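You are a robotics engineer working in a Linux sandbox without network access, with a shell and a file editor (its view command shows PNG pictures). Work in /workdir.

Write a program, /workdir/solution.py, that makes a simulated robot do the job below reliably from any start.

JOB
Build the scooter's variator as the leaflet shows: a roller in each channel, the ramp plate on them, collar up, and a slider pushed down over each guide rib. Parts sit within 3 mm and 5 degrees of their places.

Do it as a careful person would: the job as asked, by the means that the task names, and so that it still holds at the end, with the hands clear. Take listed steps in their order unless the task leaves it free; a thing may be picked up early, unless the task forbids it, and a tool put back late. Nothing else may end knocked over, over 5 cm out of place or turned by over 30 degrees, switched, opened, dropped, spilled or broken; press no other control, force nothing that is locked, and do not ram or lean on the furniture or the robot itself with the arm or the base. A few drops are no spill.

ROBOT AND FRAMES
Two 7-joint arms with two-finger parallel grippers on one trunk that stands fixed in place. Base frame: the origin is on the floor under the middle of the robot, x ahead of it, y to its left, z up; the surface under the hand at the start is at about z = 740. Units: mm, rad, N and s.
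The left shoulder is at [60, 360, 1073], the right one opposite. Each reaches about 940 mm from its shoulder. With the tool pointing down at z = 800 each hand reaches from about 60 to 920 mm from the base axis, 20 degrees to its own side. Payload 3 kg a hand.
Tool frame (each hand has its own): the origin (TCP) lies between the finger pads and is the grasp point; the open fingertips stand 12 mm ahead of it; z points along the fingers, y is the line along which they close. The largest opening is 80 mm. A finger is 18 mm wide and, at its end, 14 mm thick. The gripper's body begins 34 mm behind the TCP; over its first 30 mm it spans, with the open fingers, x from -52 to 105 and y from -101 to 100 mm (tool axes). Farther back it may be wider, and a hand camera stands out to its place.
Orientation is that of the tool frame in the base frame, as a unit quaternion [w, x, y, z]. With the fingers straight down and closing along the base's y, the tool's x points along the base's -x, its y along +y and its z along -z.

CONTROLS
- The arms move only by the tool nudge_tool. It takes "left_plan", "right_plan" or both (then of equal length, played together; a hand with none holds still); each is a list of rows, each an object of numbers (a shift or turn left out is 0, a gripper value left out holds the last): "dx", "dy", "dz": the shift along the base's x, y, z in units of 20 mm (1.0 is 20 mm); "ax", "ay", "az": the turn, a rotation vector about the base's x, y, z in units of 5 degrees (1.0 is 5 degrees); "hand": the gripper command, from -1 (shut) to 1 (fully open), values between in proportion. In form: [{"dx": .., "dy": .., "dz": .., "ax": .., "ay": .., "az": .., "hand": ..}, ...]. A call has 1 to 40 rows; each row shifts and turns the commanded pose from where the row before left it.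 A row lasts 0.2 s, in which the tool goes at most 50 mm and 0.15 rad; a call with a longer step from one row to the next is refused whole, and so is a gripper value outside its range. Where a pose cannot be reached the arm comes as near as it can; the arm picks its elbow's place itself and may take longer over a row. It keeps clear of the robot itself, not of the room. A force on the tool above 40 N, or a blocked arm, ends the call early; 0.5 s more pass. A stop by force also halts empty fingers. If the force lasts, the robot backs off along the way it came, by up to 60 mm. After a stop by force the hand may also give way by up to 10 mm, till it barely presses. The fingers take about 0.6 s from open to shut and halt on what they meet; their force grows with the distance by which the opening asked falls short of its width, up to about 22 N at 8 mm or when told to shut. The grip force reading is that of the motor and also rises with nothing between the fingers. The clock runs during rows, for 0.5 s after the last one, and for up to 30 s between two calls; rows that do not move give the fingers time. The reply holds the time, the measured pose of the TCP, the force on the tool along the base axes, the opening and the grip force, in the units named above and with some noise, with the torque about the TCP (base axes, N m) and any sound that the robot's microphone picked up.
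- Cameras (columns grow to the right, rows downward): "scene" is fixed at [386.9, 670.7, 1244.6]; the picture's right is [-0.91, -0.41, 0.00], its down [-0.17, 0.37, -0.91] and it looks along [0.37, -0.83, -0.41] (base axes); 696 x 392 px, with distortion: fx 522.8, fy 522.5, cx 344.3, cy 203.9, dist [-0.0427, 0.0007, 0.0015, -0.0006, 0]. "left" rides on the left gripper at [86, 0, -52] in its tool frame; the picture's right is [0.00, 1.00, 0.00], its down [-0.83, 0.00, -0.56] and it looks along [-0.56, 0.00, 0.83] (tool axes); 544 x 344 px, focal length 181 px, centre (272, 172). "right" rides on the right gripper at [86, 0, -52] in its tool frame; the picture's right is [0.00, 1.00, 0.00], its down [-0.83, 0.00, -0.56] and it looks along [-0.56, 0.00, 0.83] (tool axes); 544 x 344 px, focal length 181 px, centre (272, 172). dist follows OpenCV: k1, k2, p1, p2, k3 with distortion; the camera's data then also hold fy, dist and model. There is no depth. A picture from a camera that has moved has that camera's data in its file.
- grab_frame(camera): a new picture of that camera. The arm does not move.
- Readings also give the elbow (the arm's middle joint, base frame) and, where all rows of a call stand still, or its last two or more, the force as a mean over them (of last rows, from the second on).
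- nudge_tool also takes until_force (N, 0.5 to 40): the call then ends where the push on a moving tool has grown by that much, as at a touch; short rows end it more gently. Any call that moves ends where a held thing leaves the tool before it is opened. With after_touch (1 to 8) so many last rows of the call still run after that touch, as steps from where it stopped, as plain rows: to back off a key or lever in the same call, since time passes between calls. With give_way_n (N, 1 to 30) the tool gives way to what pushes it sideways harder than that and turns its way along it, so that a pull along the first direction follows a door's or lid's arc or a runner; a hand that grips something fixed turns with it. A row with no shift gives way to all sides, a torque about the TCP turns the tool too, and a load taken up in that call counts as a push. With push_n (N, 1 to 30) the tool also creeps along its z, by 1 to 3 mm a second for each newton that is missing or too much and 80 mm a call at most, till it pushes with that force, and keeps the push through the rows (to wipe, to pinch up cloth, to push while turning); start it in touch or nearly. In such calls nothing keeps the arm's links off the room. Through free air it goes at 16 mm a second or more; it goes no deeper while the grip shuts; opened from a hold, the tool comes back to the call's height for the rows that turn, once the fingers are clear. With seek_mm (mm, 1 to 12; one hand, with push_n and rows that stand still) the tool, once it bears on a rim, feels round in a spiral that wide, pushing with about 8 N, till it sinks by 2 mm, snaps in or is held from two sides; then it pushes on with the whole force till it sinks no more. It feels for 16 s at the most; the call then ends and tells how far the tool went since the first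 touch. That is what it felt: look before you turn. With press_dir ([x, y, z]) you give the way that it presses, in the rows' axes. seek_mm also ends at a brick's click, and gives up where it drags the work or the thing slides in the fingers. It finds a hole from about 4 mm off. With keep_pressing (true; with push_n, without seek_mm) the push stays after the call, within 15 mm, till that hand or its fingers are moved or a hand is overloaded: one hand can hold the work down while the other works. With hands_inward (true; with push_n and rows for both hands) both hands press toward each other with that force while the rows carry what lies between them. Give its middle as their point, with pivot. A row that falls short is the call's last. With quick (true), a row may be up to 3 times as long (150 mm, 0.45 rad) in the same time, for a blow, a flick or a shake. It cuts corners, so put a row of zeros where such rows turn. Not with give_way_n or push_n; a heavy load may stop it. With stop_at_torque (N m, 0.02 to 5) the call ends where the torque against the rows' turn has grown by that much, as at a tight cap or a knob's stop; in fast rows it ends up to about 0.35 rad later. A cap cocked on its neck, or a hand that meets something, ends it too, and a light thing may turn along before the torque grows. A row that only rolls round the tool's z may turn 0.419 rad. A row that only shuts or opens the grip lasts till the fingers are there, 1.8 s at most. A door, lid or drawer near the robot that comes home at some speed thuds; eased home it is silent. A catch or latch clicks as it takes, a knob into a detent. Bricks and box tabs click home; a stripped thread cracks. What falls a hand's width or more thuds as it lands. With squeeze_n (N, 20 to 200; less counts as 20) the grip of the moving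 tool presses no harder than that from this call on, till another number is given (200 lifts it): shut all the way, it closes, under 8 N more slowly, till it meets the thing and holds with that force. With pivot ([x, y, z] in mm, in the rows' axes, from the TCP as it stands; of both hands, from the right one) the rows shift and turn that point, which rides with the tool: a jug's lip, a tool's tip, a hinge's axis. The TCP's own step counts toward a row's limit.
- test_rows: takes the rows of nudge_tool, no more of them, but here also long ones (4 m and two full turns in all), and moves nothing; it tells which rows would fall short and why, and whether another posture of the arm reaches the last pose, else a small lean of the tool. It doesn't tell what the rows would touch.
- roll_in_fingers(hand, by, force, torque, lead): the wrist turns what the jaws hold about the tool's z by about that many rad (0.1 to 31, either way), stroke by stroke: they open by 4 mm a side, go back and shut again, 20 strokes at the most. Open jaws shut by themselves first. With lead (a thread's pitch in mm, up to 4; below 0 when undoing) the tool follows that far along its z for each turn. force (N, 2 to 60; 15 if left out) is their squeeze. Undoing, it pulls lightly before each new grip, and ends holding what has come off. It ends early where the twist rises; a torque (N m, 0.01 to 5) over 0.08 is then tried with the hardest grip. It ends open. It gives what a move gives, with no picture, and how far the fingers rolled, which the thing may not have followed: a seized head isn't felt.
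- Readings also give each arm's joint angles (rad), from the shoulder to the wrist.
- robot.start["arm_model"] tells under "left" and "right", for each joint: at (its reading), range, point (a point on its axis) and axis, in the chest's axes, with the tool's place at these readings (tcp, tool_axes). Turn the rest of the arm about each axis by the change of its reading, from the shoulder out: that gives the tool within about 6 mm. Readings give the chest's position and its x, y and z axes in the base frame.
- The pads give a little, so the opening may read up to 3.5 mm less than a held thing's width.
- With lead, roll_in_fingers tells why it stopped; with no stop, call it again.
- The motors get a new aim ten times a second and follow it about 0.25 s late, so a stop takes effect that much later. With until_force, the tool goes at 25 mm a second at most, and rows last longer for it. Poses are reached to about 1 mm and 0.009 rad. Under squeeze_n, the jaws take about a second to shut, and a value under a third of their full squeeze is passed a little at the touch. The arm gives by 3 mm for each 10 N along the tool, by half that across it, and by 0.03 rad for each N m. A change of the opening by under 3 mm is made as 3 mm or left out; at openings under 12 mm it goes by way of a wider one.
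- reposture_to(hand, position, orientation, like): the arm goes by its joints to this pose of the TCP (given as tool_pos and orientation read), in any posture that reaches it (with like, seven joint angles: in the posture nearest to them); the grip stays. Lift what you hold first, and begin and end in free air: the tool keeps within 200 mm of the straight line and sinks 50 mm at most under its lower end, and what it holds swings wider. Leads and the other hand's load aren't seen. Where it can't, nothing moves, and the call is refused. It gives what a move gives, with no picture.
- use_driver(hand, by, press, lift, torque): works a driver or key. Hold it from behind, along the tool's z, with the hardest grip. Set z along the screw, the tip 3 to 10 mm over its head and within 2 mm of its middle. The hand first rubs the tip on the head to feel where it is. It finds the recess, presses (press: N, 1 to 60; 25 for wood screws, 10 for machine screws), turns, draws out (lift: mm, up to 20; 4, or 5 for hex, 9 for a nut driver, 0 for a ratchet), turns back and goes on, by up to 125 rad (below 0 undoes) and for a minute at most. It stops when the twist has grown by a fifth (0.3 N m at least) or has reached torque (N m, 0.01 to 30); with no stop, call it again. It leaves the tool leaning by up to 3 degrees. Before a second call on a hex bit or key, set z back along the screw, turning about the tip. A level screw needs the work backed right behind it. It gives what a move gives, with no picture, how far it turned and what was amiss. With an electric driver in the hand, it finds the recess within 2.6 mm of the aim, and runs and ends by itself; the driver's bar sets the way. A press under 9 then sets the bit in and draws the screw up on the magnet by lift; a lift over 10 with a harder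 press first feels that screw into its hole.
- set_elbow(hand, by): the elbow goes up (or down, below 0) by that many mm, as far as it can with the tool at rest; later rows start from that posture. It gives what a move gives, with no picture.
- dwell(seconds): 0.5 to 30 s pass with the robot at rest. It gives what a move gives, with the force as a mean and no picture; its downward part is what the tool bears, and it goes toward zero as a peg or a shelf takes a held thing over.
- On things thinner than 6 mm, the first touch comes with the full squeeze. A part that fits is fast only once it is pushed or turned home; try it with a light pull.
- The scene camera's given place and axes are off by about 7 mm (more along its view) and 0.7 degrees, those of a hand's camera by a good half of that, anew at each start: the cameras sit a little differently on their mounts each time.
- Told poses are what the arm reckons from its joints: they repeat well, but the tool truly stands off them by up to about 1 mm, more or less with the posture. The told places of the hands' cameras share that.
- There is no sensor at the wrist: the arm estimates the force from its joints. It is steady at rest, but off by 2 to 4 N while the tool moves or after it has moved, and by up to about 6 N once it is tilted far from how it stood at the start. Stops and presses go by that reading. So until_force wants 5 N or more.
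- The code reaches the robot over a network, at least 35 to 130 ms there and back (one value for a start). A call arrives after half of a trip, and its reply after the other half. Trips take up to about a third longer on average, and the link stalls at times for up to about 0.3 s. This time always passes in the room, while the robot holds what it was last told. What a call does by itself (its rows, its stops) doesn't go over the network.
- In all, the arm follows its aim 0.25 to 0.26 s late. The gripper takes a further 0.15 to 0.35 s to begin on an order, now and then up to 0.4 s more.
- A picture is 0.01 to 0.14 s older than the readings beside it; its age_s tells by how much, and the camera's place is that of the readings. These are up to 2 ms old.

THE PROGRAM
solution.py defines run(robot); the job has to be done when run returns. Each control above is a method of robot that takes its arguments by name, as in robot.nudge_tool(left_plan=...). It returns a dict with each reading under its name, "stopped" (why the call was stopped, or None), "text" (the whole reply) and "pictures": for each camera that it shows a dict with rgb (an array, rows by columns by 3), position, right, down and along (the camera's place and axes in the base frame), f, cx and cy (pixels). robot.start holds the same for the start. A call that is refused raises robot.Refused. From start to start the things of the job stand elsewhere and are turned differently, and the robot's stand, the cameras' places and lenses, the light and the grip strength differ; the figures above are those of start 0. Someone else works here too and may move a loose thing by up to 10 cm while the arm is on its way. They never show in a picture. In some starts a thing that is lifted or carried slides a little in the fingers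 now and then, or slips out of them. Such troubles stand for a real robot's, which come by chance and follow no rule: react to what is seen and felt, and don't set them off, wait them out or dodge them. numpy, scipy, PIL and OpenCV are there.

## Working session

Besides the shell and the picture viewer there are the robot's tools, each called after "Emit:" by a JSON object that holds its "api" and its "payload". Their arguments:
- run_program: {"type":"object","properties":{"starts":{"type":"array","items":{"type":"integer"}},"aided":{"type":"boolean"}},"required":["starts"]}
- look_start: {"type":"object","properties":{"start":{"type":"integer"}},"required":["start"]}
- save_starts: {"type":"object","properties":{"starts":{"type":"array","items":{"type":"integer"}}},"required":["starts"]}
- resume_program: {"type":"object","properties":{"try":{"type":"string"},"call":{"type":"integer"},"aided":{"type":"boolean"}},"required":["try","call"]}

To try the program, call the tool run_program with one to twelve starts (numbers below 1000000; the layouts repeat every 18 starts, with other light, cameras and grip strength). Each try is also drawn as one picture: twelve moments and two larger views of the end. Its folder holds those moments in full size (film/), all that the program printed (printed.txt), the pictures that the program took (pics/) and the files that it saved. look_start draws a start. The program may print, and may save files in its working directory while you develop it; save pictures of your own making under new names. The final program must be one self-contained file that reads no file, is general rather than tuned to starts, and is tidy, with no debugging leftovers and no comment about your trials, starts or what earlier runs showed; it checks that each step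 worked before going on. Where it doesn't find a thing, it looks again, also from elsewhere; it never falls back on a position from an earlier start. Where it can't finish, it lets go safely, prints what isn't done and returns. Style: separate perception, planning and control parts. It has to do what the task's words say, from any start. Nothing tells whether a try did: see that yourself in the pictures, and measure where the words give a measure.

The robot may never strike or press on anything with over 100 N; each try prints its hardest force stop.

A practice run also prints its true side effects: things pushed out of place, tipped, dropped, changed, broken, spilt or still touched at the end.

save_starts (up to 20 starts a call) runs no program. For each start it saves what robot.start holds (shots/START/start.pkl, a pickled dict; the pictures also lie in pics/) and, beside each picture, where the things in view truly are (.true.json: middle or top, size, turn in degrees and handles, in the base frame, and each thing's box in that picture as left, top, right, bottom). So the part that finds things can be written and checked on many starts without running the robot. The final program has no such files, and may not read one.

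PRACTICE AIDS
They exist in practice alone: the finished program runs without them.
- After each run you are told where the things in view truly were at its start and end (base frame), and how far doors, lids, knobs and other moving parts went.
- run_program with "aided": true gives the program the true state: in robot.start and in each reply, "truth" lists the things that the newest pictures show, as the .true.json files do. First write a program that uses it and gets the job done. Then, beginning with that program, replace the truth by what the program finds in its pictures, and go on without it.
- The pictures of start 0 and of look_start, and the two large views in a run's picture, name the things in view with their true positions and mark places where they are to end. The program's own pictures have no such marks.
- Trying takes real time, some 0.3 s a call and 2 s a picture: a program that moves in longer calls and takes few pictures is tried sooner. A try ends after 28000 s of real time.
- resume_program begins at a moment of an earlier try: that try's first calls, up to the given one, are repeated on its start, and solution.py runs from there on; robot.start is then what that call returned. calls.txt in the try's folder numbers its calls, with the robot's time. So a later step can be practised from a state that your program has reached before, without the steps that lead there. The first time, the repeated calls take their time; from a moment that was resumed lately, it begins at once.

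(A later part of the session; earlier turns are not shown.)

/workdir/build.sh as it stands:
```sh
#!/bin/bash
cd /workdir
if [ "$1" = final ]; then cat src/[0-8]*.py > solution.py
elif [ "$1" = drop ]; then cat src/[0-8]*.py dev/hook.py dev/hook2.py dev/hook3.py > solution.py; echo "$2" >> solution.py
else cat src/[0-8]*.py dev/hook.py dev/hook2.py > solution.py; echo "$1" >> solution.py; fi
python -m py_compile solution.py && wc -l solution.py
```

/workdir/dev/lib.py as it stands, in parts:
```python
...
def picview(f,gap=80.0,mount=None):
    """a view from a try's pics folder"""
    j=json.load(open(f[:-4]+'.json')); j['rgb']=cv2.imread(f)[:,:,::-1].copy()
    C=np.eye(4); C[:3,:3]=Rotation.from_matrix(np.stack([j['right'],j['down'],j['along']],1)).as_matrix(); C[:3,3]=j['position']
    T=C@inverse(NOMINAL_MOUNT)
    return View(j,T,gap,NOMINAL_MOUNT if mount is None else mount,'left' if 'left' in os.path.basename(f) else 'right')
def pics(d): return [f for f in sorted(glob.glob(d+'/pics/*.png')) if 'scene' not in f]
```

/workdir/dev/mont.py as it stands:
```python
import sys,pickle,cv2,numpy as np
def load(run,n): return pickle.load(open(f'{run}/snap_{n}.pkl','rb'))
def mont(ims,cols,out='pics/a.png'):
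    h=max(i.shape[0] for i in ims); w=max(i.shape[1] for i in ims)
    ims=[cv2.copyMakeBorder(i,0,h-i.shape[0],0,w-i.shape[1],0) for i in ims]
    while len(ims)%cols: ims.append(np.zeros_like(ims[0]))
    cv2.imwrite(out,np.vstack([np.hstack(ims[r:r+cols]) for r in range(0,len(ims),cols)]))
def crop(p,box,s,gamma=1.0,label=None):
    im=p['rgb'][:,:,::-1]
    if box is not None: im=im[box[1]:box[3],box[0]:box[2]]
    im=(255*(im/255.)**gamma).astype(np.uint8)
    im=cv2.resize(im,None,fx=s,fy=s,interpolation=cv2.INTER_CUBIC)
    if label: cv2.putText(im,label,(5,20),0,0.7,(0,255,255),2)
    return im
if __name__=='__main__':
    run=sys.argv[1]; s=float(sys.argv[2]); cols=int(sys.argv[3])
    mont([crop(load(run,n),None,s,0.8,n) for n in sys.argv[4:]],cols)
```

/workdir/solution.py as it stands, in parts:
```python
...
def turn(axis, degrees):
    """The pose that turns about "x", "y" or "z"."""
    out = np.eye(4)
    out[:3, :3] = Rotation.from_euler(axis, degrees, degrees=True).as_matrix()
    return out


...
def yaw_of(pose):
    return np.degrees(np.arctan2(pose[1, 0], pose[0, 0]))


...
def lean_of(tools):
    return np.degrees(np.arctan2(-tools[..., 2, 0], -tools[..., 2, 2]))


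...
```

Emit:
{"api": "run_program", "payload": {"starts": [300,301,302,303,304,305,306,307,308,309,310,311], "aided": false}}

```text
start 300: the program ran to its end; ended at 728 s after 369 calls; force stops 0; side effects: none; picture: runs/049_start300/film.png
truly, at the start (base frame, mm): roller weight middle [799.0, 155.0, 768.0], turned -90.0 degrees; roller weight middle [799.0, 100.0, 768.0], turned -90.0 degrees; roller weight middle [799.0, 45.0, 768.0], turned -90.0 degrees; roller weight middle [719.0, 155.0, 768.0], turned -90.0 degrees; roller weight middle [719.0, 100.0, 768.0], turned -90.0 degrees; roller weight middle [719.0, 45.0, 768.0], turned -90.0 degrees; ramp plate middle [804.0, -215.0, 771.0], turned -50.0 degrees; guide slider middle [868.0, 68.0, 762.0], turned 10.0 degrees; guide slider middle [721.0, -187.0, 762.0], turned -164.0 degrees; guide slider middle [821.0, -308.0, 762.0], turned -154.0 degrees; variator pulley middle [769.0, -50.0, 799.0], turned -90.0 degrees; variator board middle [744.0, -50.0, 780.0], turned -90.0 degrees
truly, at the end (base frame, mm): ramp plate middle [769.0, -50.0, 814.0], turned 30.0 degrees; guide slider middle [788.0, -17.0, 810.0], turned 60.0 degrees; guide slider middle [788.0, -83.0, 810.0], turned -61.0 degrees; guide slider middle [731.0, -50.0, 810.0], turned 180.0 degrees
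The variator is built.

start 301: the program ran to its end; ended at 777 s after 406 calls; force stops 0; side effects: none; picture: runs/049_start301/film.png
truly, at the start (base frame, mm): roller weight middle [799.0, 105.0, 768.0], turned -90.0 degrees; roller weight middle [799.0, 50.0, 768.0], turned -90.0 degrees; roller weight middle [799.0, -5.0, 768.0], turned -90.0 degrees; roller weight middle [719.0, 105.0, 768.0], turned -90.0 degrees; roller weight middle [719.0, 50.0, 768.0], turned -90.0 degrees; roller weight middle [719.0, -5.0, 768.0], turned -90.0 degrees; ramp plate middle [804.0, -265.0, 771.0], turned -50.0 degrees; guide slider middle [622.0, 21.0, 762.0], turned -104.0 degrees; guide slider middle [631.0, -74.0, 762.0], turned 100.0 degrees; guide slider middle [909.0, -230.0, 746.0], turned -135.0 degrees; variator pulley middle [769.0, -100.0, 799.0], turned -90.0 degrees; variator board middle [744.0, -100.0, 780.0], turned -90.0 degrees
truly, at the end (base frame, mm): roller weight middle [746.0, -114.0, 798.0], turned -150.0 degrees; ramp plate middle [769.0, -100.0, 814.0], turned -91.0 degrees; guide slider middle [788.0, -133.0, 810.0], turned -61.0 degrees; guide slider middle [732.0, -100.0, 810.0], turned 180.0 degrees; guide slider middle [789.0, -67.0, 810.0], turned 60.0 degrees
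The variator is built.

start 302: the program ran to its end; ended at 592 s after 313 calls; force stops 0; side effects: none; picture: runs/049_start302/film.png
truly, at the start (base frame, mm): roller weight middle [799.0, 205.0, 768.0], turned -90.0 degrees; roller weight middle [799.0, 150.0, 768.0], turned -90.0 degrees; roller weight middle [799.0, 95.0, 768.0], turned -90.0 degrees; roller weight middle [719.0, 205.0, 768.0], turned -90.0 degrees; roller weight middle [719.0, 150.0, 768.0], turned -90.0 degrees; roller weight middle [719.0, 95.0, 768.0], turned -90.0 degrees; ramp plate middle [804.0, -165.0, 771.0], turned -50.0 degrees; guide slider middle [643.0, -150.0, 762.0], turned 60.0 degrees; guide slider middle [640.0, -199.0, 762.0], turned 47.0 degrees; guide slider middle [644.0, -263.0, 762.0], turned -60.0 degrees; variator pulley middle [769.0, 0.0, 799.0], turned -90.0 degrees; variator board middle [744.0, 0.0, 780.0], turned -90.0 degrees
truly, at the end (base frame, mm): ramp plate middle [769.0, -1.0, 814.0], turned 38.0 degrees; guide slider middle [783.0, 34.0, 810.0], turned 68.0 degrees; guide slider middle [731.0, -6.0, 810.0], turned -171.0 degrees; guide slider middle [792.0, -30.0, 810.0], turned -53.0 degrees
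The variator is built.

start 303: the program ran to its end; ended at 722 s after 389 calls; force stops 0; side effects: none; picture: runs/049_start303/film.png
truly, at the start (base frame, mm): roller weight middle [799.0, 55.0, 768.0], turned -90.0 degrees; roller weight middle [799.0, 0.0, 768.0], turned -90.0 degrees; roller weight middle [799.0, -55.0, 768.0], turned -90.0 degrees; roller weight middle [719.0, 55.0, 768.0], turned -90.0 degrees; roller weight middle [719.0, 0.0, 768.0], turned -90.0 degrees; roller weight middle [719.0, -55.0, 768.0], turned -90.0 degrees; ramp plate middle [804.0, -315.0, 771.0], turned -50.0 degrees; guide slider middle [686.0, -103.0, 762.0], turned -46.0 degrees; guide slider middle [662.0, -164.0, 762.0], turned 121.0 degrees; guide slider middle [632.0, -332.0, 762.0], turned -29.0 degrees; variator pulley middle [769.0, -150.0, 799.0], turned -90.0 degrees
truly, at the end (base frame, mm): roller weight middle [747.0, -137.0, 798.0], turned -30.0 degrees; ramp plate middle [770.0, -151.0, 814.0], turned -90.0 degrees; guide slider middle [788.0, -117.0, 810.0], turned 60.0 degrees; guide slider middle [789.0, -183.0, 810.0], turned -60.0 degrees; guide slider middle [731.0, -151.0, 810.0], turned -180.0 degrees
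The variator is built.

start 304: the program ran to its end; ended at 730 s after 381 calls; force stops 0; side effects: none; picture: runs/049_start304/film.png
truly, at the start (base frame, mm): roller weight middle [799.0, 255.0, 768.0], turned -90.0 degrees; roller weight middle [799.0, 200.0, 768.0], turned -90.0 degrees; roller weight middle [799.0, 145.0, 768.0], turned -90.0 degrees; roller weight middle [719.0, 255.0, 768.0], turned -90.0 degrees; roller weight middle [719.0, 200.0, 768.0], turned -90.0 degrees; roller weight middle [719.0, 145.0, 768.0], turned -90.0 degrees; ramp plate middle [804.0, -115.0, 771.0], turned -50.0 degrees; guide slider middle [869.0, 42.0, 762.0], turned -125.0 degrees; guide slider middle [825.0, -207.0, 762.0], turned 69.0 degrees; guide slider middle [599.0, -55.0, 762.0], turned -27.0 degrees; variator pulley middle [769.0, 50.0, 799.0], turned -90.0 degrees
truly, at the end (base frame, mm): ramp plate middle [770.0, 50.0, 814.0], turned -89.0 degrees; guide slider middle [789.0, 17.0, 810.0], turned -60.0 degrees; guide slider middle [730.0, 50.0, 810.0], turned -179.0 degrees; guide slider middle [788.0, 84.0, 810.0], turned 61.0 degrees
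The variator is built.

start 305: the program ran to its end; ended at 1326 s after 638 calls; force stops 0; side effects: none; picture: runs/049_start305/film.png
truly, at the start (base frame, mm): roller weight middle [799.0, 155.0, 768.0], turned -90.0 degrees; roller weight middle [799.0, 100.0, 768.0], turned -90.0 degrees; roller weight middle [799.0, 45.0, 768.0], turned -90.0 degrees; roller weight middle [719.0, 155.0, 768.0], turned -90.0 degrees; roller weight middle [719.0, 100.0, 768.0], turned -90.0 degrees; roller weight middle [719.0, 45.0, 768.0], turned -90.0 degrees; ramp plate middle [804.0, -215.0, 771.0], turned -50.0 degrees; guide slider middle [601.0, -79.0, 762.0], turned 143.0 degrees; guide slider middle [639.0, -17.0, 762.0], turned 67.0 degrees; guide slider middle [586.0, 21.0, 748.0], turned 176.0 degrees; variator pulley middle [769.0, -50.0, 799.0], turned -90.0 degrees; variator board middle [744.0, -50.0, 780.0], turned -90.0 degrees
truly, at the end (base frame, mm): ramp plate middle [769.0, -50.0, 814.0], turned 149.0 degrees; guide slider middle [787.0, -82.0, 810.0], turned -61.0 degrees; guide slider middle [731.0, -49.0, 810.0], turned 179.0 degrees; guide slider middle [789.0, -16.0, 810.0], turned 59.0 degrees
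Setback: the roller slipped out of the fingers.
Setback: the slider did not go down its rib.
Setback: the slider slipped out of the fingers.
The variator is built.

start 306: the program ran to its end; ended at 694 s after 358 calls; force stops 0; side effects: none; picture: runs/049_start306/film.png
truly, at the start (base frame, mm): roller weight middle [799.0, 155.0, 768.0], turned -90.0 degrees; roller weight middle [799.0, 100.0, 768.0], turned -90.0 degrees; roller weight middle [799.0, 45.0, 768.0], turned -90.0 degrees; roller weight middle [719.0, 155.0, 768.0], turned -90.0 degrees; roller weight middle [719.0, 100.0, 768.0], turned -90.0 degrees; roller weight middle [719.0, 45.0, 768.0], turned -90.0 degrees; ramp plate middle [804.0, -215.0, 771.0], turned -50.0 degrees; guide slider middle [762.0, 84.0, 762.0], turned 179.0 degrees; guide slider middle [860.0, -117.0, 762.0], turned 4.0 degrees; guide slider middle [620.0, -4.0, 762.0], turned -111.0 degrees; variator pulley middle [769.0, -50.0, 799.0], turned -90.0 degrees; variator board middle [744.0, -50.0, 780.0], turned -90.0 degrees
truly, at the end (base frame, mm): ramp plate middle [769.0, -50.0, 814.0], turned 31.0 degrees; guide slider middle [788.0, -16.0, 810.0], turned 62.0 degrees; guide slider middle [789.0, -83.0, 810.0], turned -59.0 degrees; guide slider middle [731.0, -51.0, 810.0], turned -179.0 degrees
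The variator is built.

start 307: the program ran to its end; ended at 628 s after 336 calls; force stops 0; side effects: none; picture: runs/049_start307/film.png
truly, at the start (base frame, mm): roller weight middle [799.0, 205.0, 768.0], turned -90.0 degrees; roller weight middle [799.0, 150.0, 768.0], turned -90.0 degrees; roller weight middle [799.0, 95.0, 768.0], turned -90.0 degrees; roller weight middle [719.0, 205.0, 768.0], turned -90.0 degrees; roller weight middle [719.0, 150.0, 768.0], turned -90.0 degrees; roller weight middle [719.0, 95.0, 768.0], turned -90.0 degrees; ramp plate middle [804.0, -165.0, 771.0], turned -50.0 degrees; guide slider middle [887.0, 161.0, 762.0], turned -137.0 degrees; guide slider middle [635.0, -150.0, 762.0], turned -41.0 degrees; guide slider middle [693.0, -251.0, 762.0], turned -14.0 degrees; variator pulley middle [769.0, 0.0, 799.0], turned -90.0 degrees
truly, at the end (base frame, mm): ramp plate middle [769.0, -1.0, 814.0], turned -91.0 degrees; guide slider middle [789.0, 33.0, 810.0], turned 59.0 degrees; guide slider middle [730.0, 1.0, 810.0], turned 178.0 degrees; guide slider middle [787.0, -34.0, 810.0], turned -61.0 degrees
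The variator is built.

start 308: the program ran to its end; ended at 1560 s after 708 calls; force stops 0; side effects: none; picture: runs/049_start308/film.png
truly, at the start (base frame, mm): roller weight middle [799.0, 155.0, 768.0], turned -90.0 degrees; roller weight middle [799.0, 100.0, 768.0], turned -90.0 degrees; roller weight middle [799.0, 45.0, 768.0], turned -90.0 degrees; roller weight middle [719.0, 155.0, 768.0], turned -90.0 degrees; roller weight middle [719.0, 100.0, 768.0], turned -90.0 degrees; roller weight middle [719.0, 45.0, 768.0], turned -90.0 degrees; ramp plate middle [804.0, -215.0, 771.0], turned -50.0 degrees; guide slider middle [799.0, -318.0, 762.0], turned -16.0 degrees; guide slider middle [760.0, 112.0, 762.0], turned -16.0 degrees; guide slider middle [659.0, -213.0, 762.0], turned -144.0 degrees; variator pulley middle [769.0, -50.0, 799.0], turned -90.0 degrees; variator board middle [744.0, -50.0, 780.0], turned -90.0 degrees
truly, at the end (base frame, mm): roller weight middle [746.0, -38.0, 798.0], turned -28.0 degrees; roller weight middle [791.0, -36.0, 798.0], turned -147.0 degrees; roller weight middle [770.0, -76.0, 798.0], turned -88.0 degrees; roller weight middle [747.0, -64.0, 798.0], turned -148.0 degrees; roller weight middle [792.0, -63.0, 798.0], turned 152.0 degrees; roller weight middle [768.0, -24.0, 798.0], turned -88.0 degrees; ramp plate middle [783.0, -175.0, 769.0], turned -44.0 degrees; guide slider middle [799.0, -318.0, 762.0], turned -16.0 degrees; guide slider middle [760.0, 112.0, 762.0], turned -16.0 degrees; guide slider middle [659.0, -213.0, 762.0], turned -144.0 degrees
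Setback: the plate did not go down onto the rollers.
Setback: the plate slipped out of the fingers.
Setback: the plate did not go down onto the rollers.
Setback: the plate did not go down onto the rollers.
Setback: the plate slipped out of the fingers.
Setback: the plate did not go down onto the rollers.
Setback: the right hand was held up (stopped in row 2 (right hand): the force on the tool changed by as much as was asked; the commanded pose now lies on the row's line, as far along as the tool got).
Setback: the plate did not go down onto the rollers.
Not done; these are not in their places: 1 of 1 plate(s), 3 of 3 slider(s).

start 309: the program ran to its end; ended at 687 s after 352 calls; force stops 0; side effects: none; picture: runs/049_start309/film.png
truly, at the start (base frame, mm): roller weight middle [799.0, 155.0, 768.0], turned -90.0 degrees; roller weight middle [799.0, 100.0, 768.0], turned -90.0 degrees; roller weight middle [799.0, 45.0, 768.0], turned -90.0 degrees; roller weight middle [719.0, 155.0, 768.0], turned -90.0 degrees; roller weight middle [719.0, 100.0, 768.0], turned -90.0 degrees; roller weight middle [719.0, 45.0, 768.0], turned -90.0 degrees; ramp plate middle [804.0, -215.0, 771.0], turned -50.0 degrees; guide slider middle [870.0, 110.0, 762.0], turned 136.0 degrees; guide slider middle [713.0, -123.0, 762.0], turned -83.0 degrees; guide slider middle [615.0, -167.0, 762.0], turned -24.0 degrees; variator pulley middle [769.0, -50.0, 799.0], turned -90.0 degrees; variator board middle [744.0, -50.0, 780.0], turned -90.0 degrees
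truly, at the end (base frame, mm): ramp plate middle [769.0, -50.0, 814.0], turned 150.0 degrees; guide slider middle [732.0, -50.0, 810.0], turned 180.0 degrees; guide slider middle [788.0, -83.0, 810.0], turned -60.0 degrees; guide slider middle [788.0, -17.0, 810.0], turned 60.0 degrees
The variator is built.

start 310: the program ran to its end; ended at 1198 s after 606 calls; force stops 0; side effects: none; picture: runs/049_start310/film.png
truly, at the start (base frame, mm): roller weight middle [799.0, 255.0, 768.0], turned -90.0 degrees; roller weight middle [799.0, 200.0, 768.0], turned -90.0 degrees; roller weight middle [799.0, 145.0, 768.0], turned -90.0 degrees; roller weight middle [719.0, 255.0, 768.0], turned -90.0 degrees; roller weight middle [719.0, 200.0, 768.0], turned -90.0 degrees; roller weight middle [719.0, 145.0, 768.0], turned -90.0 degrees; ramp plate middle [804.0, -115.0, 771.0], turned -50.0 degrees; guide slider middle [600.0, 133.0, 762.0], turned 133.0 degrees; guide slider middle [682.0, -176.0, 762.0], turned 41.0 degrees; guide slider middle [771.0, -21.0, 762.0], turned 22.0 degrees; variator pulley middle [769.0, 50.0, 799.0], turned -90.0 degrees; variator board middle [744.0, 50.0, 780.0], turned -90.0 degrees
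truly, at the end (base frame, mm): ramp plate middle [769.0, 49.0, 814.0], turned -90.0 degrees; guide slider middle [731.0, 49.0, 810.0], turned 179.0 degrees; guide slider middle [788.0, 16.0, 810.0], turned -59.0 degrees; guide slider middle [788.0, 82.0, 810.0], turned 60.0 degrees
Setback: the slider did not go over its rib.
Setback: the slider did not go down its rib.
Setback: the slider slipped out of the fingers.
The variator is built.

start 311: the program ran to its end; ended at 769 s after 395 calls; force stops 0; side effects: none; picture: runs/049_start311/film.png
truly, at the start (base frame, mm): roller weight middle [799.0, 255.0, 768.0], turned -90.0 degrees; roller weight middle [799.0, 200.0, 768.0], turned -90.0 degrees; roller weight middle [799.0, 145.0, 768.0], turned -90.0 degrees; roller weight middle [719.0, 255.0, 768.0], turned -90.0 degrees; roller weight middle [719.0, 200.0, 768.0], turned -90.0 degrees; roller weight middle [719.0, 145.0, 768.0], turned -90.0 degrees; ramp plate middle [804.0, -115.0, 771.0], turned -50.0 degrees; guide slider middle [618.0, -189.0, 762.0], turned 178.0 degrees; guide slider middle [636.0, 212.0, 762.0], turned 104.0 degrees; guide slider middle [760.0, -248.0, 746.0], turned 123.0 degrees; variator pulley middle [769.0, 50.0, 799.0], turned -90.0 degrees; variator board middle [744.0, 50.0, 780.0], turned -90.0 degrees
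truly, at the end (base frame, mm): ramp plate middle [770.0, 50.0, 814.0], turned 29.0 degrees; guide slider middle [788.0, 16.0, 810.0], turned -61.0 degrees; guide slider middle [789.0, 83.0, 810.0], turned 60.0 degrees; guide slider middle [732.0, 50.0, 810.0], turned 179.0 degrees
The variator is built.
```

View /workdir/runs/049_start308/film.png

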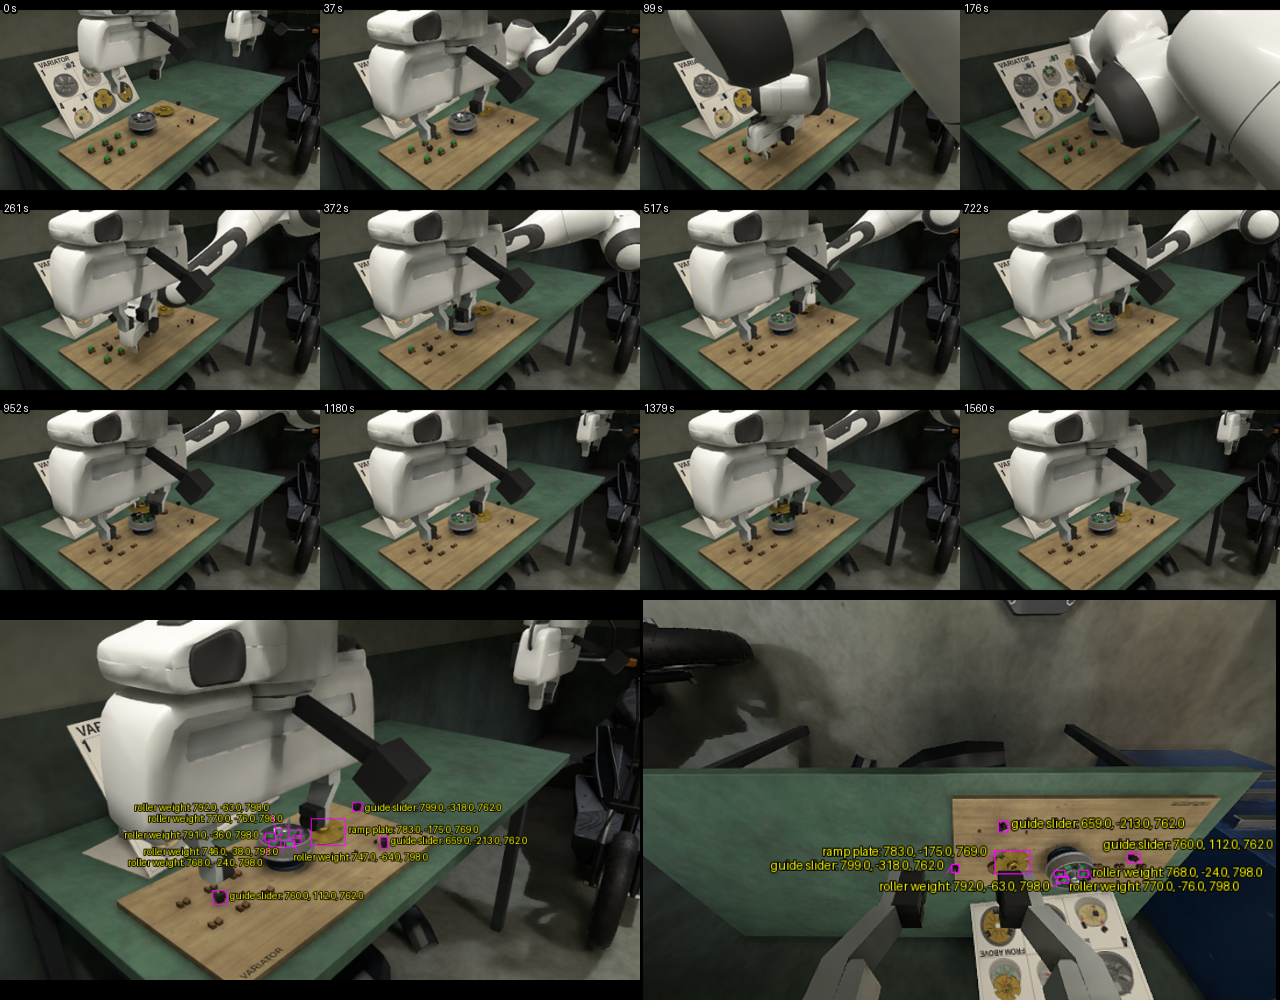

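```bash
cd /workdir && ls runs/049_start308 runs/049_start308/pics | head -40; ls runs/049_start308/pics | wc -l; head -c 1500 runs/049_start308/calls.txt; cat dev/lib.py; cat dev/hook.py dev/hook2.py; cat dev/ev.sh
```

```text
runs/049_start308:
calls.txt
film
film.png
pics
printed.txt
solution.py

runs/049_start308/pics:
000_left.json
000_left.png
000_right.json
000_right.png
000_scene.json
000_scene.png
005_left.json
005_left.png
010_right.json
010_right.png
015_right.json
015_right.png
020_right.json
020_right.png
025_right.json
025_right.png
030_right.json
030_right.png
037_left.json
037_left.png
042_left.json
042_left.png
046_left.json
046_left.png
049_left.json
049_left.png
053_left.json
053_left.png
056_left.json
056_left.png
060_left.json
302
1 2.1 s nudge_tool
2 5.1 s nudge_tool
3 6.2 s dwell
4 6.3 s grab_frame
5 10.1 s nudge_tool
6 14.0 s nudge_tool
7 15.1 s dwell
8 15.2 s grab_frame
9 17.9 s nudge_tool
10 18.9 s nudge_tool
11 20.1 s dwell
12 20.2 s grab_frame
13 22.9 s nudge_tool
14 24.0 s nudge_tool
15 25.1 s dwell
16 25.2 s grab_frame
17 31.8 s nudge_tool
18 33.0 s nudge_tool
19 34.1 s dwell
20 34.2 s grab_frame
21 37.0 s nudge_tool
22 38.2 s nudge_tool
23 39.4 s dwell
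24 39.5 s grab_frame
25 46.1 s nudge_tool
26 50.2 s nudge_tool
27 51.2 s nudge_tool
28 52.4 s dwell
29 52.6 s grab_frame
30 59.1 s nudge_tool
31 60.4 s nudge_tool
32 61.5 s dwell
33 61.6 s grab_frame
34 82.2 s nudge_tool
35 83.3 s dwell
36 83.4 s grab_frame
37 85.3 s nudge_tool
38 86.5 s dwell
39 86.6 s grab_frame
40 92.1 s nudge_tool
41 93.3 s dwell
42 93.4 s grab_frame
43 95.5 s nudge_tool
44 96.6 s dwell
45 96.7 s grab_frame
46 99.1 s nudge_tool
47 100.3 s dwell
48 100.4 s grab_frame
49 102.3 s nudge_tool
50 103.4 s dwell
51 103.5 s grab_frame
52 106.1 s nudge_tool
53 107.2 s dwell
54 107.4 s grab_frame
55 109.3 s nudge_tool
56 110.4 s dwell
57 110.5 s grab_frame
58 117.7 s nudge_tool
59 119.3 s reposture_to
60 123.2 s nudge_tool
61 124.3 s dwell
62 124.5 s grab_frame
63 126.5 s nudge_tool
64 127.8 s nudge_tool
65 128.9 s dwell
66 129.0 s grab_frame
67 132.2 s nudge_tool
68 133.3 s dwell
69 133.5 s grab_frame
70 135.4 s nudge_tool
71 136.5 s dwell
72 136.6 s grab_frame
73 141.6 s nudge_tool
74 142.7 s dwell
75 142.8 s grab_frame
76 144.7 s nimport os; os.environ["OMP_NUM_THREADS"]=os.environ["OPENBLAS_NUM_THREADS"]="1"
import glob,pickle,os,sys,json
_src=''.join(open(f).read() for f in sorted(glob.glob('/workdir/src/[0-8]*.py')))
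open('/tmp/_all.py','w').write(_src)
exec(compile(_src,'/tmp/_all.py','exec'))
from mont import mont
def oldview(run,n,mount=None):
    p=pickle.load(open(f'/workdir/runs/{run}/snap_{n}.pkl','rb'))
    C=np.eye(4); C[:3,:3]=Rotation.from_matrix(np.stack([p['right'],p['down'],p['along']],1)).as_matrix()
    T=moved_to(C@inverse(NOMINAL_MOUNT),p['pose'][0])
    return View(p,T,p['gap'],NOMINAL_MOUNT if mount is None else mount)
def show(view,things=(),box=None,s=3,gamma=.7,pad=15,label=None,blockers=(),size=None):
    pts=[seen_edges(view,sh,po,blockers if sh is not view.fingers else None)[1] for sh,po in things]
    al=np.vstack(pts) if pts else np.zeros((0,2))
    if box is None: box=np.r_[np.maximum(al.min(0)-pad,0),al.max(0)+pad].astype(int) if len(al) else [0,0,544,344]
    box=np.array(box)
    im=view.rgb[box[1]:box[3],box[0]:box[2],::-1]
    if size: s=size/max(im.shape[:2])
    im=cv2.resize((255*(im/255.)**gamma).astype(np.uint8),None,fx=s,fy=s,interpolation=cv2.INTER_CUBIC)
    for a in al: cv2.circle(im,tuple(((a-box[:2])*s).astype(int)),1,(0,0,255),-1)
    if label: cv2.putText(im,str(label),(3,14),0,0.5,(0,255,255),1)
    return im
def ortho(view,c,half,s,gamma=0.7,U=(0,-1,0),V=(-1,0,0),grid=5):
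    n=int(2*half*s); g=(np.arange(n)+.5)/s-half
    X=np.array(c,float)+g[None,:,None]*np.array(U)+g[:,None,None]*np.array(V)
    im=sample(view.rgb[:,:,::-1].copy(),view.project(X),cv2.INTER_CUBIC)
    im=(255*(im/255.)**gamma).astype(np.uint8)
    for a in np.arange(-(half//grid)*grid,half+1,grid):
        for b in np.arange(-(half//grid)*grid,half+1,grid):
            cv2.circle(im,(int((a+half)*s),int((b+half)*s)),1,(0,0,255),-1)
    return im
def desc(T):
    return np.round(T[:3,3],2).tolist(),np.round(Rotation.from_matrix(T[:3,:3]).as_euler('ZYX',degrees=True),1).tolist()
def rundir(r):
    a=str(r).split('_')
    return glob.glob(f'/workdir/runs/{int(a[0]):03d}_start'+(a[1] if len(a)>1 else '*'))[0]
def lv(r,n,mount=None):
    p=pickle.load(open(f'{rundir(r)}/view_{int(n):03d}.pkl','rb'))
    p['rgb']=cv2.imdecode(p['png'],1)
    v=View(p,p['tool'],p['gap'],p['mount'] if mount is None else mount); v.side=p['side']; v.truth=p['truth']; v.n=int(n)
    return v
def ids(r): return sorted(int(f[-7:-4]) if f[-8]=='_' else int(f[-8:-4]) for f in glob.glob(f'{rundir(r)}/view_*.pkl'))
def survey_dir(s): return f"{10 if s in (5,8) else 11 if s<10 else 12}_{s}"
def load_survey(s):
    r=survey_dir(s); truth,mounts=pickle.load(open(rundir(r)+'/state.pkl','rb'))
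    V=[lv(r,n) for n in ids(r)]
    for v in V: v.mount=mounts[v.side]
    yp=max(t['centre'][1] for t in truth if 'roller' in t['name'])-205
    return V[:8],V[8:],truth,yp
def state(r,n):
    """the scene of a run at a plan"""
    I=ids(r); V=[lv(r,i) for i in I[:8]]; M={}
    for i in I[8:]:
        v=lv(r,i); M.setdefault(v.side,v.mount)
        if len(M)==2: break
    for v in V: v.mount=M.get(v.side,v.mount)
    sc=Scene(V); st=pickle.load(open(f'{rundir(r)}/state_{n:03d}.pkl','rb'))
    sc.pulley=st['pulley']; sc.seated=st['seated']; sc.loose=[Part(*p) for p in st['loose']]
    sc.stands=[(CRADLE,p) if isinstance(s,str) else block(s,p) for s,p in st['stands']]
    return sc
def holds(part,sc,k=2):
    import time
    t=time.time(); H=sorted(tight_holds(part,sc),key=lambda l:l.cost); print(part.kind,desc(part.pose),len(H),'%.1fs'%(time.time()-t),flush=True)
    for l in H[:k]:
        T=l.picking_pose
        print('   ',l.side,'cost %.1f w %.1f aside %.1f'%(l.cost,l.width,l.aside),np.round(Rotation.from_matrix(T[:3,:3]*[-1,1,-1]).as_euler('ZYX',degrees=True)),apply(inverse(T),part.pose[:3,3]).round(1),'spare %.1f'%(spare_reach(l.side,T)),l.way_out.round(),flush=True)
    return H
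def picview(f,gap=80.0,mount=None):
    """a view from a try's pics folder"""
    j=json.load(open(f[:-4]+'.json')); j['rgb']=cv2.imread(f)[:,:,::-1].copy()
    C=np.eye(4); C[:3,:3]=Rotation.from_matrix(np.stack([j['right'],j['down'],j['along']],1)).as_matrix(); C[:3,3]=j['position']
    T=C@inverse(NOMINAL_MOUNT)
    return View(j,T,gap,NOMINAL_MOUNT if mount is None else mount,'left' if 'left' in os.path.basename(f) else 'right')
def pics(d): return [f for f in sorted(glob.glob(d+'/pics/*.png')) if 'scene' not in f]


# ---- development only ----
import pickle, time, re, warnings
warnings.simplefilter("ignore")
def desc(T):
    return np.round(T[:3,3],1).tolist(),np.round(Rotation.from_matrix(T[:3,:3]).as_euler('ZYX',degrees=True),1).tolist()
class Spy:
    def __init__(s, robot):
        s._r = robot; s.start = robot.start; s.Refused = robot.Refused; s.n = 0; s.log = open('trace.txt', 'w'); s.truth = {}
    def __getattr__(s, name):
        f = getattr(s._r, name)
        def call(**kw):
            r = f(**kw); s.n += 1
            if name in ('nudge_tool',):
                for side in SIDES:
                    if side + '_plan' in kw:
                        rows = kw[side + '_plan']
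                        d = [round(20 * sum(q.get(k, 0) for q in rows), 1) for k in ('dx', 'dy', 'dz')]
                        hand = [round((q['hand'] + 1) * 40, 1) for q in rows if 'hand' in q]
                        extra = [l for l in r['text'].split('\n') if not re.match(r'(time|left|right|chest|stopped|stops)[ _:]', l)]
                        s.log.write(f"  #{s.n} t{r['time']} {side[0]} n{len(rows)} d{[float(x) for x in d]} {hand or ''} { {k: v for k, v in kw.items() if 'plan' not in k} or ''} -> {r[side + '_tool_pos']} F{r[side + '_ft_force']} gap {r[side + '_finger_gap']} {r[side + '_finger_force']} j3 {r[side + '_joint angles'][2]:.1f} {(r['stopped'] or '').split(';')[0]} {extra or ''}\n")
            if name == 'reposture_to': s.log.write(f"** reposture #{s.n} {kw['hand']} {r[kw['hand'] + '_joint angles']} {r['stopped']}\n")
            if name == 'test_rows': s.log.write(f"  #{s.n} test {r['text'][:200]}\n")
            if r.get('truth') and name == 'grab_frame': s.truth = r['truth']
            s.log.flush()
            return r
        return call
SPY = [None]
def note(*a):
    SPY[0].log.write(' '.join(str(x) for x in a) + '\n'); SPY[0].log.flush()
_look = Arm.look
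def _spy_look(self):
    v = _look(self)
    n = SPY[0].n
    pickle.dump(dict(png=cv2.imencode('.png', v.rgb)[1], f=v.focal, cx=v.centre[0], cy=v.centre[1], tool=v.tool, gap=v.gap, mount=v.mount, side=self.side, truth=SPY[0].truth), open(f'view_{n:03d}.pkl', 'wb'))
    note(f'  #{n} look', self.side, np.round(v.tool[:3,3],1), 'roll %.0f lean %.0f' % (yaw_of(v.tool @ turn('y',180)), lean_of(v.tool)), 'gap', self.gap)
    return v
Arm.look = _spy_look


def _wrap(owner,name,fmt):
    f=getattr(owner,name) if owner else globals()[name]
    def g(*a,**k):
        t=time.process_time()
        try: r=f(*a,**k)
        except Setback as e:
            note('!!',name,e); raise
        dt=time.process_time()-t
        m=fmt(r,*a,**k)
        if m: note(name,m,'(%.1fs)'%dt if dt>1.5 else '')
        return r
    if owner: setattr(owner,name,g)
    else: globals()[name]=g
def _state(sc): 
    return dict(board=sc.board,pulley=sc.pulley,loose=[(p.kind,p.pose,p.seen_by) for p in sc.loose],seated=sc.seated,stands=[('c' if s is CRADLE else s.corners[0],p) for s,p in sc.stands])
_pl=plan_leg
def plan_leg(kind,sc):
    pickle.dump(_state(sc),open(f'state_{SPY[0].n:03d}.pkl','wb')); return _pl(kind,sc)
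def _leg(l,kind,sc):
    return f'=== {kind} {l.side} w{l.width:.0f} aside {l.aside:.0f} from {desc(l.part.pose)} seat {l.seat} cost {l.cost:.1f} lean {lean_of(l.picking_pose):.0f}->{lean_of(l.target@l.grasp):.0f} target {np.round(l.target[:3,3])} way {np.round(l.way_out)}'
_wrap(None,'plan_leg',_leg)
_wrap(None,'calibrate_mount',lambda r,v:f'{desc(inverse(NOMINAL_MOUNT)@r[0])} {r[1]:.2f}')
_wrap(Scene,'find_loose',lambda r,s,*v:str([(p.kind[0],np.round(p.pose[:3,3]).astype(int).tolist(),p.seen_by) for p in s.loose]))
_wrap(Scene,'refine',lambda r,s,p,v:f'{p.kind} {r} {desc(p.pose)}')
_br=Scene.bears_out
def _bo(s,k,fit,views,o):
    r=_br(s,k,fit,views,o); note('   bears_out',k,r,'sup %.2f'%fit.support,desc(fit.pose)); return r
Scene.bears_out=_bo
_fit=fit_shape; LASTFIT=[None]
def fit_shape(*a,**k):
    LASTFIT[0]=_fit(*a,**k); return LASTFIT[0]
_wrap(Scene,'refit_pulley',lambda r,s,*a:f'{r} {desc(s.pulley)} sup {LASTFIT[0].support:.2f}')
_wrap(Scene,'fit_in_seat',lambda r,s,k,n,v:f'{k} {n} {desc(inverse(s.pulley@SEATS[k][n])@r[0].pose)} sup {r[0].support:.2f} len {r[0].length:.0f} col {r[1]:.2f}')
_wrap(Job,'grip',lambda r,s,arm,leg:f'found {desc(leg.part.pose)} held {desc(arm.load.held)} plan {desc(inverse(leg.grasp))[0]}')
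def _aim(r,s,arm,leg,h):
    v=LAST[0]; k=leg.part.kind; held=arm.load.held
    f=fit_shape(SHAPES[k],v.tool@held,[v],(2,.3,2,2,6,2),frame=v.tool)
    pickle.dump(dict(held=held,kind=k,seat=leg.seat,**_state(s.scene)),open(f'held_{SPY[0].n:03d}.pkl','wb'))
    return f'in hand {desc(inverse(v.tool)@f.pose@inverse(held)@shift(*held[:3,3]))} vs {desc(held)[0]} sup {f.support:.2f}'
_wrap(Job,'aim_at_seat',_aim)
_wrap(Job,'work_down',lambda r,s,arm,home,t:f'{r} {(arm.pose-home)[:3,3].round(1)}')
_wrap(Scene,'confirm',lambda r,s,p,v:f'{r} x{len(v)} {desc(p.pose)} sup {LASTFIT[0].support:.2f}')
for _n in ('assemble','inspect','take_stock'): _wrap(Job,_n,lambda r,*a:'done')
LAST=[None]
_wrap(Arm,'look',lambda r,s:LAST.__setitem__(0,r))
_wrap(Scene,'find_fallen',lambda r,s,k,v:f'{k} {[desc(p.pose) for p in s.loose if s.in_pulley(p)]}')
MOST_IN_A_ROW=5
_run=run
def run(robot):
    SPY[0]=Spy(robot); t=time.time()
    _run(SPY[0])
    print('calls',SPY[0].n,'real %.0f'%(time.time()-t),'cpu %.0f'%time.process_time())
_wrap(None,'locate_held',lambda r,k,h,v:None if r is h else f'SLID {k} {(r-h)[:3,3].round(1)} {np.degrees(rotation_between(h,r)).round(1)}')
_wrap(None,'calibrate_wood',lambda r,v:f'{v.side} {r.round(3)}')
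#!/bin/bash
# events of one run
grep "^plan_leg\|^!!\|^refit_pulley\|^work_down\|^locate_held\|stopped\|^find_fallen\|^confirm\|^grip\|^refine.*False" /workdir/runs/$1/trace.txt | sed 's/plan_leg === //; s/-0\.0/0/g; s/, 0\.0/, 0/g; s/aside 0 //; s/way \[[-0. ]*\]//; s/the force on the tool changed by as much as was asked//' | cut -c1-${2:-200}
```

```bash
cd /workdir && cp solution.py dev/final_049.py && ./build.sh "MOST_IN_A_ROW=3" && python - <<'E'
import sys; sys.path.insert(0,'dev')
from lib import *
for f in pics('runs/049_start308'):
    v=picview(f); n=int(os.path.basename(f)[:3])
    if n>330: print(os.path.basename(f), v.tool[:3,3].round(0), 'roll %.0f lean %.0f'%(yaw_of(v.tool@turn('y',180)),lean_of(v.tool)))
E
```

```text
2202 solution.py
332_right.png [ 845. -178.  802.] roll 0 lean 12
336_right.png [ 825. -260.  789.] roll 100 lean -0
339_right.png [ 755. -272.  788.] roll 100 lean -0
342_right.png [ 804. -213.  807.] roll -20 lean -0
353_right.png [ 780. -115.  821.] roll -75 lean -35
357_right.png [787. -88. 840.] roll -75 lean -15
360_right.png [ 711. -310.  870.] roll -0 lean -20
363_right.png [ 712. -119.  870.] roll 0 lean -20
366_right.png [ 789. -119.  865.] roll 180 lean -25
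369_right.png [ 790. -309.  864.] roll -180 lean -25
375_left.png [711.  69. 870.] roll 0 lean -20
378_left.png [789.  69. 865.] roll 180 lean -25
383_right.png [ 840. -231.  803.] roll -0 lean 12
387_right.png [ 841. -160.  803.] roll 0 lean 12
390_right.png [ 800. -194.  808.] roll 84 lean -8
397_right.png [768. -49. 869.] roll 93 lean 6
412_right.png [770. -49. 863.] roll 92 lean 6
422_right.png [713. -74. 829.] roll -180 lean -25
427_right.png [713. -18. 829.] roll -180 lean -25
430_right.png [ 697. -239.  870.] roll 0 lean -20
433_right.png [697. -50. 871.] roll 0 lean -20
436_right.png [775. -49. 866.] roll 180 lean -25
439_right.png [ 775. -239.  864.] roll 180 lean -25
443_left.png [695. 139. 870.] roll -0 lean -20
447_left.png [774. 139. 866.] roll -180 lean -25
451_right.png [ 841. -231.  803.] roll -0 lean 12
454_right.png [ 841. -160.  803.] roll -0 lean 12
458_right.png [ 824. -255.  787.] roll 100 lean -0
461_right.png [ 756. -266.  788.] roll 100 lean -0
464_right.png [ 747. -303.  780.] roll 120 lean 12
467_right.png [ 808. -267.  780.] roll 120 lean 12
471_right.png [ 799. -194.  807.] roll 89 lean -8
478_right.png [769. -48. 869.] roll -27 lean 6
493_right.png [770. -48. 864.] roll -28 lean 6
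504_right.png [713. -76. 830.] roll -180 lean -25
508_right.png [713. -20. 829.] roll -180 lean -25
511_right.png [ 673. -169.  870.] roll -0 lean -20
515_right.png [ 749. -169.  865.] roll 180 lean -25
520_left.png [671.  19. 870.] roll -0 lean -20
523_left.png [671. 209. 870.] roll -0 lean -20
526_left.png [749. 209. 865.] roll -180 lean -25
529_left.png [749.  20. 865.] roll 180 lean -25
534_right.png [ 840. -230.  803.] roll -0 lean 12
538_right.png [ 841. -159.  803.] roll -0 lean 12
542_right.png [ 824. -255.  787.] roll 100 lean -0
546_right.png [ 755. -267.  788.] roll 100 lean -0
549_right.png [ 753. -281.  790.] roll 100 lean 12
552_right.png [ 822. -268.  790.] roll 100 lean 12
555_right.png [ 801. -193.  807.] roll 121 lean -8
568_right.png [713. -76. 829.] roll 180 lean -25
571_right.png [712. -20. 830.] roll 180 lean -25
575_right.png [ 712. -309.  870.] roll 0 lean -20
578_right.png [ 712. -120.  870.] roll 0 lean -20
581_right.png [ 789. -119.  865.] roll 180 lean -25
584_right.png [ 789. -309.  864.] roll -180 lean -25
588_left.png [710.  69. 871.] roll 0 lean -20
591_left.png [789.  71. 866.] roll 180 lean -25
596_right.png [ 846. -207.  813.] roll 0 lean 12
599_right.png [ 845. -137.  812.] roll -0 lean 12
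602_right.png [ 782. -171.  803.] roll 92 lean -2
609_right.png [768. -47. 868.] roll -13 lean 6
624_right.png [768. -47. 862.] roll -13 lean 6
633_right.png [713. -75. 831.] roll 180 lean -25
636_right.png [713. -19. 831.] roll 180 lean -25
639_right.png [ 697. -240.  870.] roll 0 lean -20
642_right.png [697. -50. 870.] roll 0 lean -20
645_right.png [775. -49. 865.] roll 180 lean -25
648_right.png [ 774. -239.  865.] roll -180 lean -25
654_left.png [695. 140. 870.] roll -0 lean -20
657_left.png [774. 140. 864.] roll -180 lean -25
662_right.png [ 846. -206.  812.] roll -0 lean 12
665_right.png [ 846. -136.  813.] roll -0 lean 12
668_right.png [ 783. -172.  804.] roll 92 lean -3
675_right.png [767. -47. 868.] roll -13 lean 6
688_right.png [769. -47. 869.] roll -13 lean 6
699_right.png [714. -75. 830.] roll -180 lean -25
703_right.png [714. -20. 830.] roll 180 lean -25
706_right.png [ 672. -169.  870.] roll 0 lean -20
709_right.png [ 749. -169.  865.] roll 180 lean -25
713_left.png [670.  20. 870.] roll 0 lean -20
716_left.png [671. 210. 870.] roll -0 lean -20
720_left.png [749. 210. 866.] roll -180 lean -25
723_left.png [749.  20. 865.] roll 180 lean -25
727_right.png [ 847. -207.  813.] roll 0 lean 12
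730_right.png [ 847. -139.  813.] roll 0 lean 12
733_right.png [ 782. -172.  803.] roll 91 lean -3
740_right.png [770. -49. 869.] roll 107 lean 5
757_right.png [770. -48. 869.] roll 107 lean 6
```

Emit:
{"api": "run_program", "payload": {"starts": [308,305,310], "aided": true}}

```text
start 308: the program ran to its end; ended at 878 s after 415 calls; force stops 0; side effects: none; picture: runs/050_start308/film.png
truly, at the start (base frame, mm): roller weight middle [799.0, 155.0, 768.0], turned -90.0 degrees; roller weight middle [799.0, 100.0, 768.0], turned -90.0 degrees; roller weight middle [799.0, 45.0, 768.0], turned -90.0 degrees; roller weight middle [719.0, 155.0, 768.0], turned -90.0 degrees; roller weight middle [719.0, 100.0, 768.0], turned -90.0 degrees; roller weight middle [719.0, 45.0, 768.0], turned -90.0 degrees; ramp plate middle [804.0, -215.0, 771.0], turned -50.0 degrees; guide slider middle [799.0, -318.0, 762.0], turned -16.0 degrees; guide slider middle [760.0, 112.0, 762.0], turned -16.0 degrees; guide slider middle [659.0, -213.0, 762.0], turned -144.0 degrees; variator pulley middle [769.0, -50.0, 799.0], turned -90.0 degrees; variator board middle [744.0, -50.0, 780.0], turned -90.0 degrees
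truly, at the end (base frame, mm): roller weight middle [747.0, -36.0, 798.0], turned -32.0 degrees; roller weight middle [793.0, -38.0, 798.0], turned -153.0 degrees; roller weight middle [768.0, -76.0, 798.0], turned -92.0 degrees; roller weight middle [745.0, -62.0, 798.0], turned 28.0 degrees; roller weight middle [770.0, -24.0, 798.0], turned -92.0 degrees; roller weight middle [791.0, -64.0, 798.0], turned -35.0 degrees; ramp plate middle [796.0, -174.0, 769.0], turned -16.0 degrees; guide slider middle [799.0, -318.0, 762.0], turned -16.0 degrees; guide slider middle [760.0, 112.0, 762.0], turned -16.0 degrees; guide slider middle [659.0, -213.0, 762.0], turned -144.0 degrees
Setback: the roller slipped out of the fingers.
Setback: the plate did not go down onto the rollers.
Setback: the plate did not go down onto the rollers.
Setback: the plate slipped out of the fingers.
Not done; these are not in their places: 1 of 1 plate(s), 3 of 3 slider(s).
calls 415 real 860 cpu 121

start 305: the program ran to its end; ended at 833 s after 429 calls; force stops 0; side effects: none; picture: runs/050_start305/film.png
truly, at the start (base frame, mm): roller weight middle [799.0, 155.0, 768.0], turned -90.0 degrees; roller weight middle [799.0, 100.0, 768.0], turned -90.0 degrees; roller weight middle [799.0, 45.0, 768.0], turned -90.0 degrees; roller weight middle [719.0, 155.0, 768.0], turned -90.0 degrees; roller weight middle [719.0, 100.0, 768.0], turned -90.0 degrees; roller weight middle [719.0, 45.0, 768.0], turned -90.0 degrees; ramp plate middle [804.0, -215.0, 771.0], turned -50.0 degrees; guide slider middle [601.0, -79.0, 762.0], turned 143.0 degrees; guide slider middle [639.0, -17.0, 762.0], turned 67.0 degrees; guide slider middle [586.0, 21.0, 748.0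], turned 176.0 degrees; variator pulley middle [769.0, -50.0, 799.0], turned -90.0 degrees; variator board middle [744.0, -50.0, 780.0], turned -90.0 degrees
truly, at the end (base frame, mm): ramp plate middle [769.0, -50.0, 814.0], turned -90.0 degrees; guide slider middle [730.0, -50.0, 810.0], turned -180.0 degrees; guide slider middle [788.0, -82.0, 810.0], turned -60.0 degrees; guide slider middle [789.0, -16.0, 810.0], turned 60.0 degrees
The variator is built.
calls 429 real 826 cpu 119

start 310: the program ran to its end; ended at 666 s after 367 calls; force stops 0; side effects: none; picture: runs/050_start310/film.png
truly, at the start (base frame, mm): roller weight middle [799.0, 255.0, 768.0], turned -90.0 degrees; roller weight middle [799.0, 200.0, 768.0], turned -90.0 degrees; roller weight middle [799.0, 145.0, 768.0], turned -90.0 degrees; roller weight middle [719.0, 255.0, 768.0], turned -90.0 degrees; roller weight middle [719.0, 200.0, 768.0], turned -90.0 degrees; roller weight middle [719.0, 145.0, 768.0], turned -90.0 degrees; ramp plate middle [804.0, -115.0, 771.0], turned -50.0 degrees; guide slider middle [600.0, 133.0, 762.0], turned 133.0 degrees; guide slider middle [682.0, -176.0, 762.0], turned 41.0 degrees; guide slider middle [771.0, -21.0, 762.0], turned 22.0 degrees; variator pulley middle [769.0, 50.0, 799.0], turned -90.0 degrees; variator board middle [744.0, 50.0, 780.0], turned -90.0 degrees
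truly, at the end (base frame, mm): ramp plate middle [769.0, 49.0, 814.0], turned -90.0 degrees; guide slider middle [788.0, 82.0, 810.0], turned 60.0 degrees; guide slider middle [731.0, 50.0, 810.0], turned 179.0 degrees; guide slider middle [788.0, 16.0, 810.0], turned -60.0 degrees
The variator is built.
calls 367 real 690 cpu 96
```

```bash
cd /workdir && python - <<'E'
import sys; sys.path.insert(0,'dev')
from lib import *
ims=[]
for n in ('332','342','353','357','383','390','397','412','471','478','493','609'):
    f=f'runs/049_start308/pics/{n}_right.png'
    im=cv2.imread(f)[40:344,112:432]; im=(255*(im/255.)**0.7).astype(np.uint8); im=cv2.resize(im,None,fx=1.25,fy=1.25,interpolation=cv2.INTER_CUBIC); cv2.putText(im,n,(3,14),0,0.5,(0,255,255),1); ims.append(im)
cv2.imwrite('dev/o.png',np.vstack([np.hstack(ims[i:i+4]) for i in (0,4,8)]))
E
```

```text
(no output)
```

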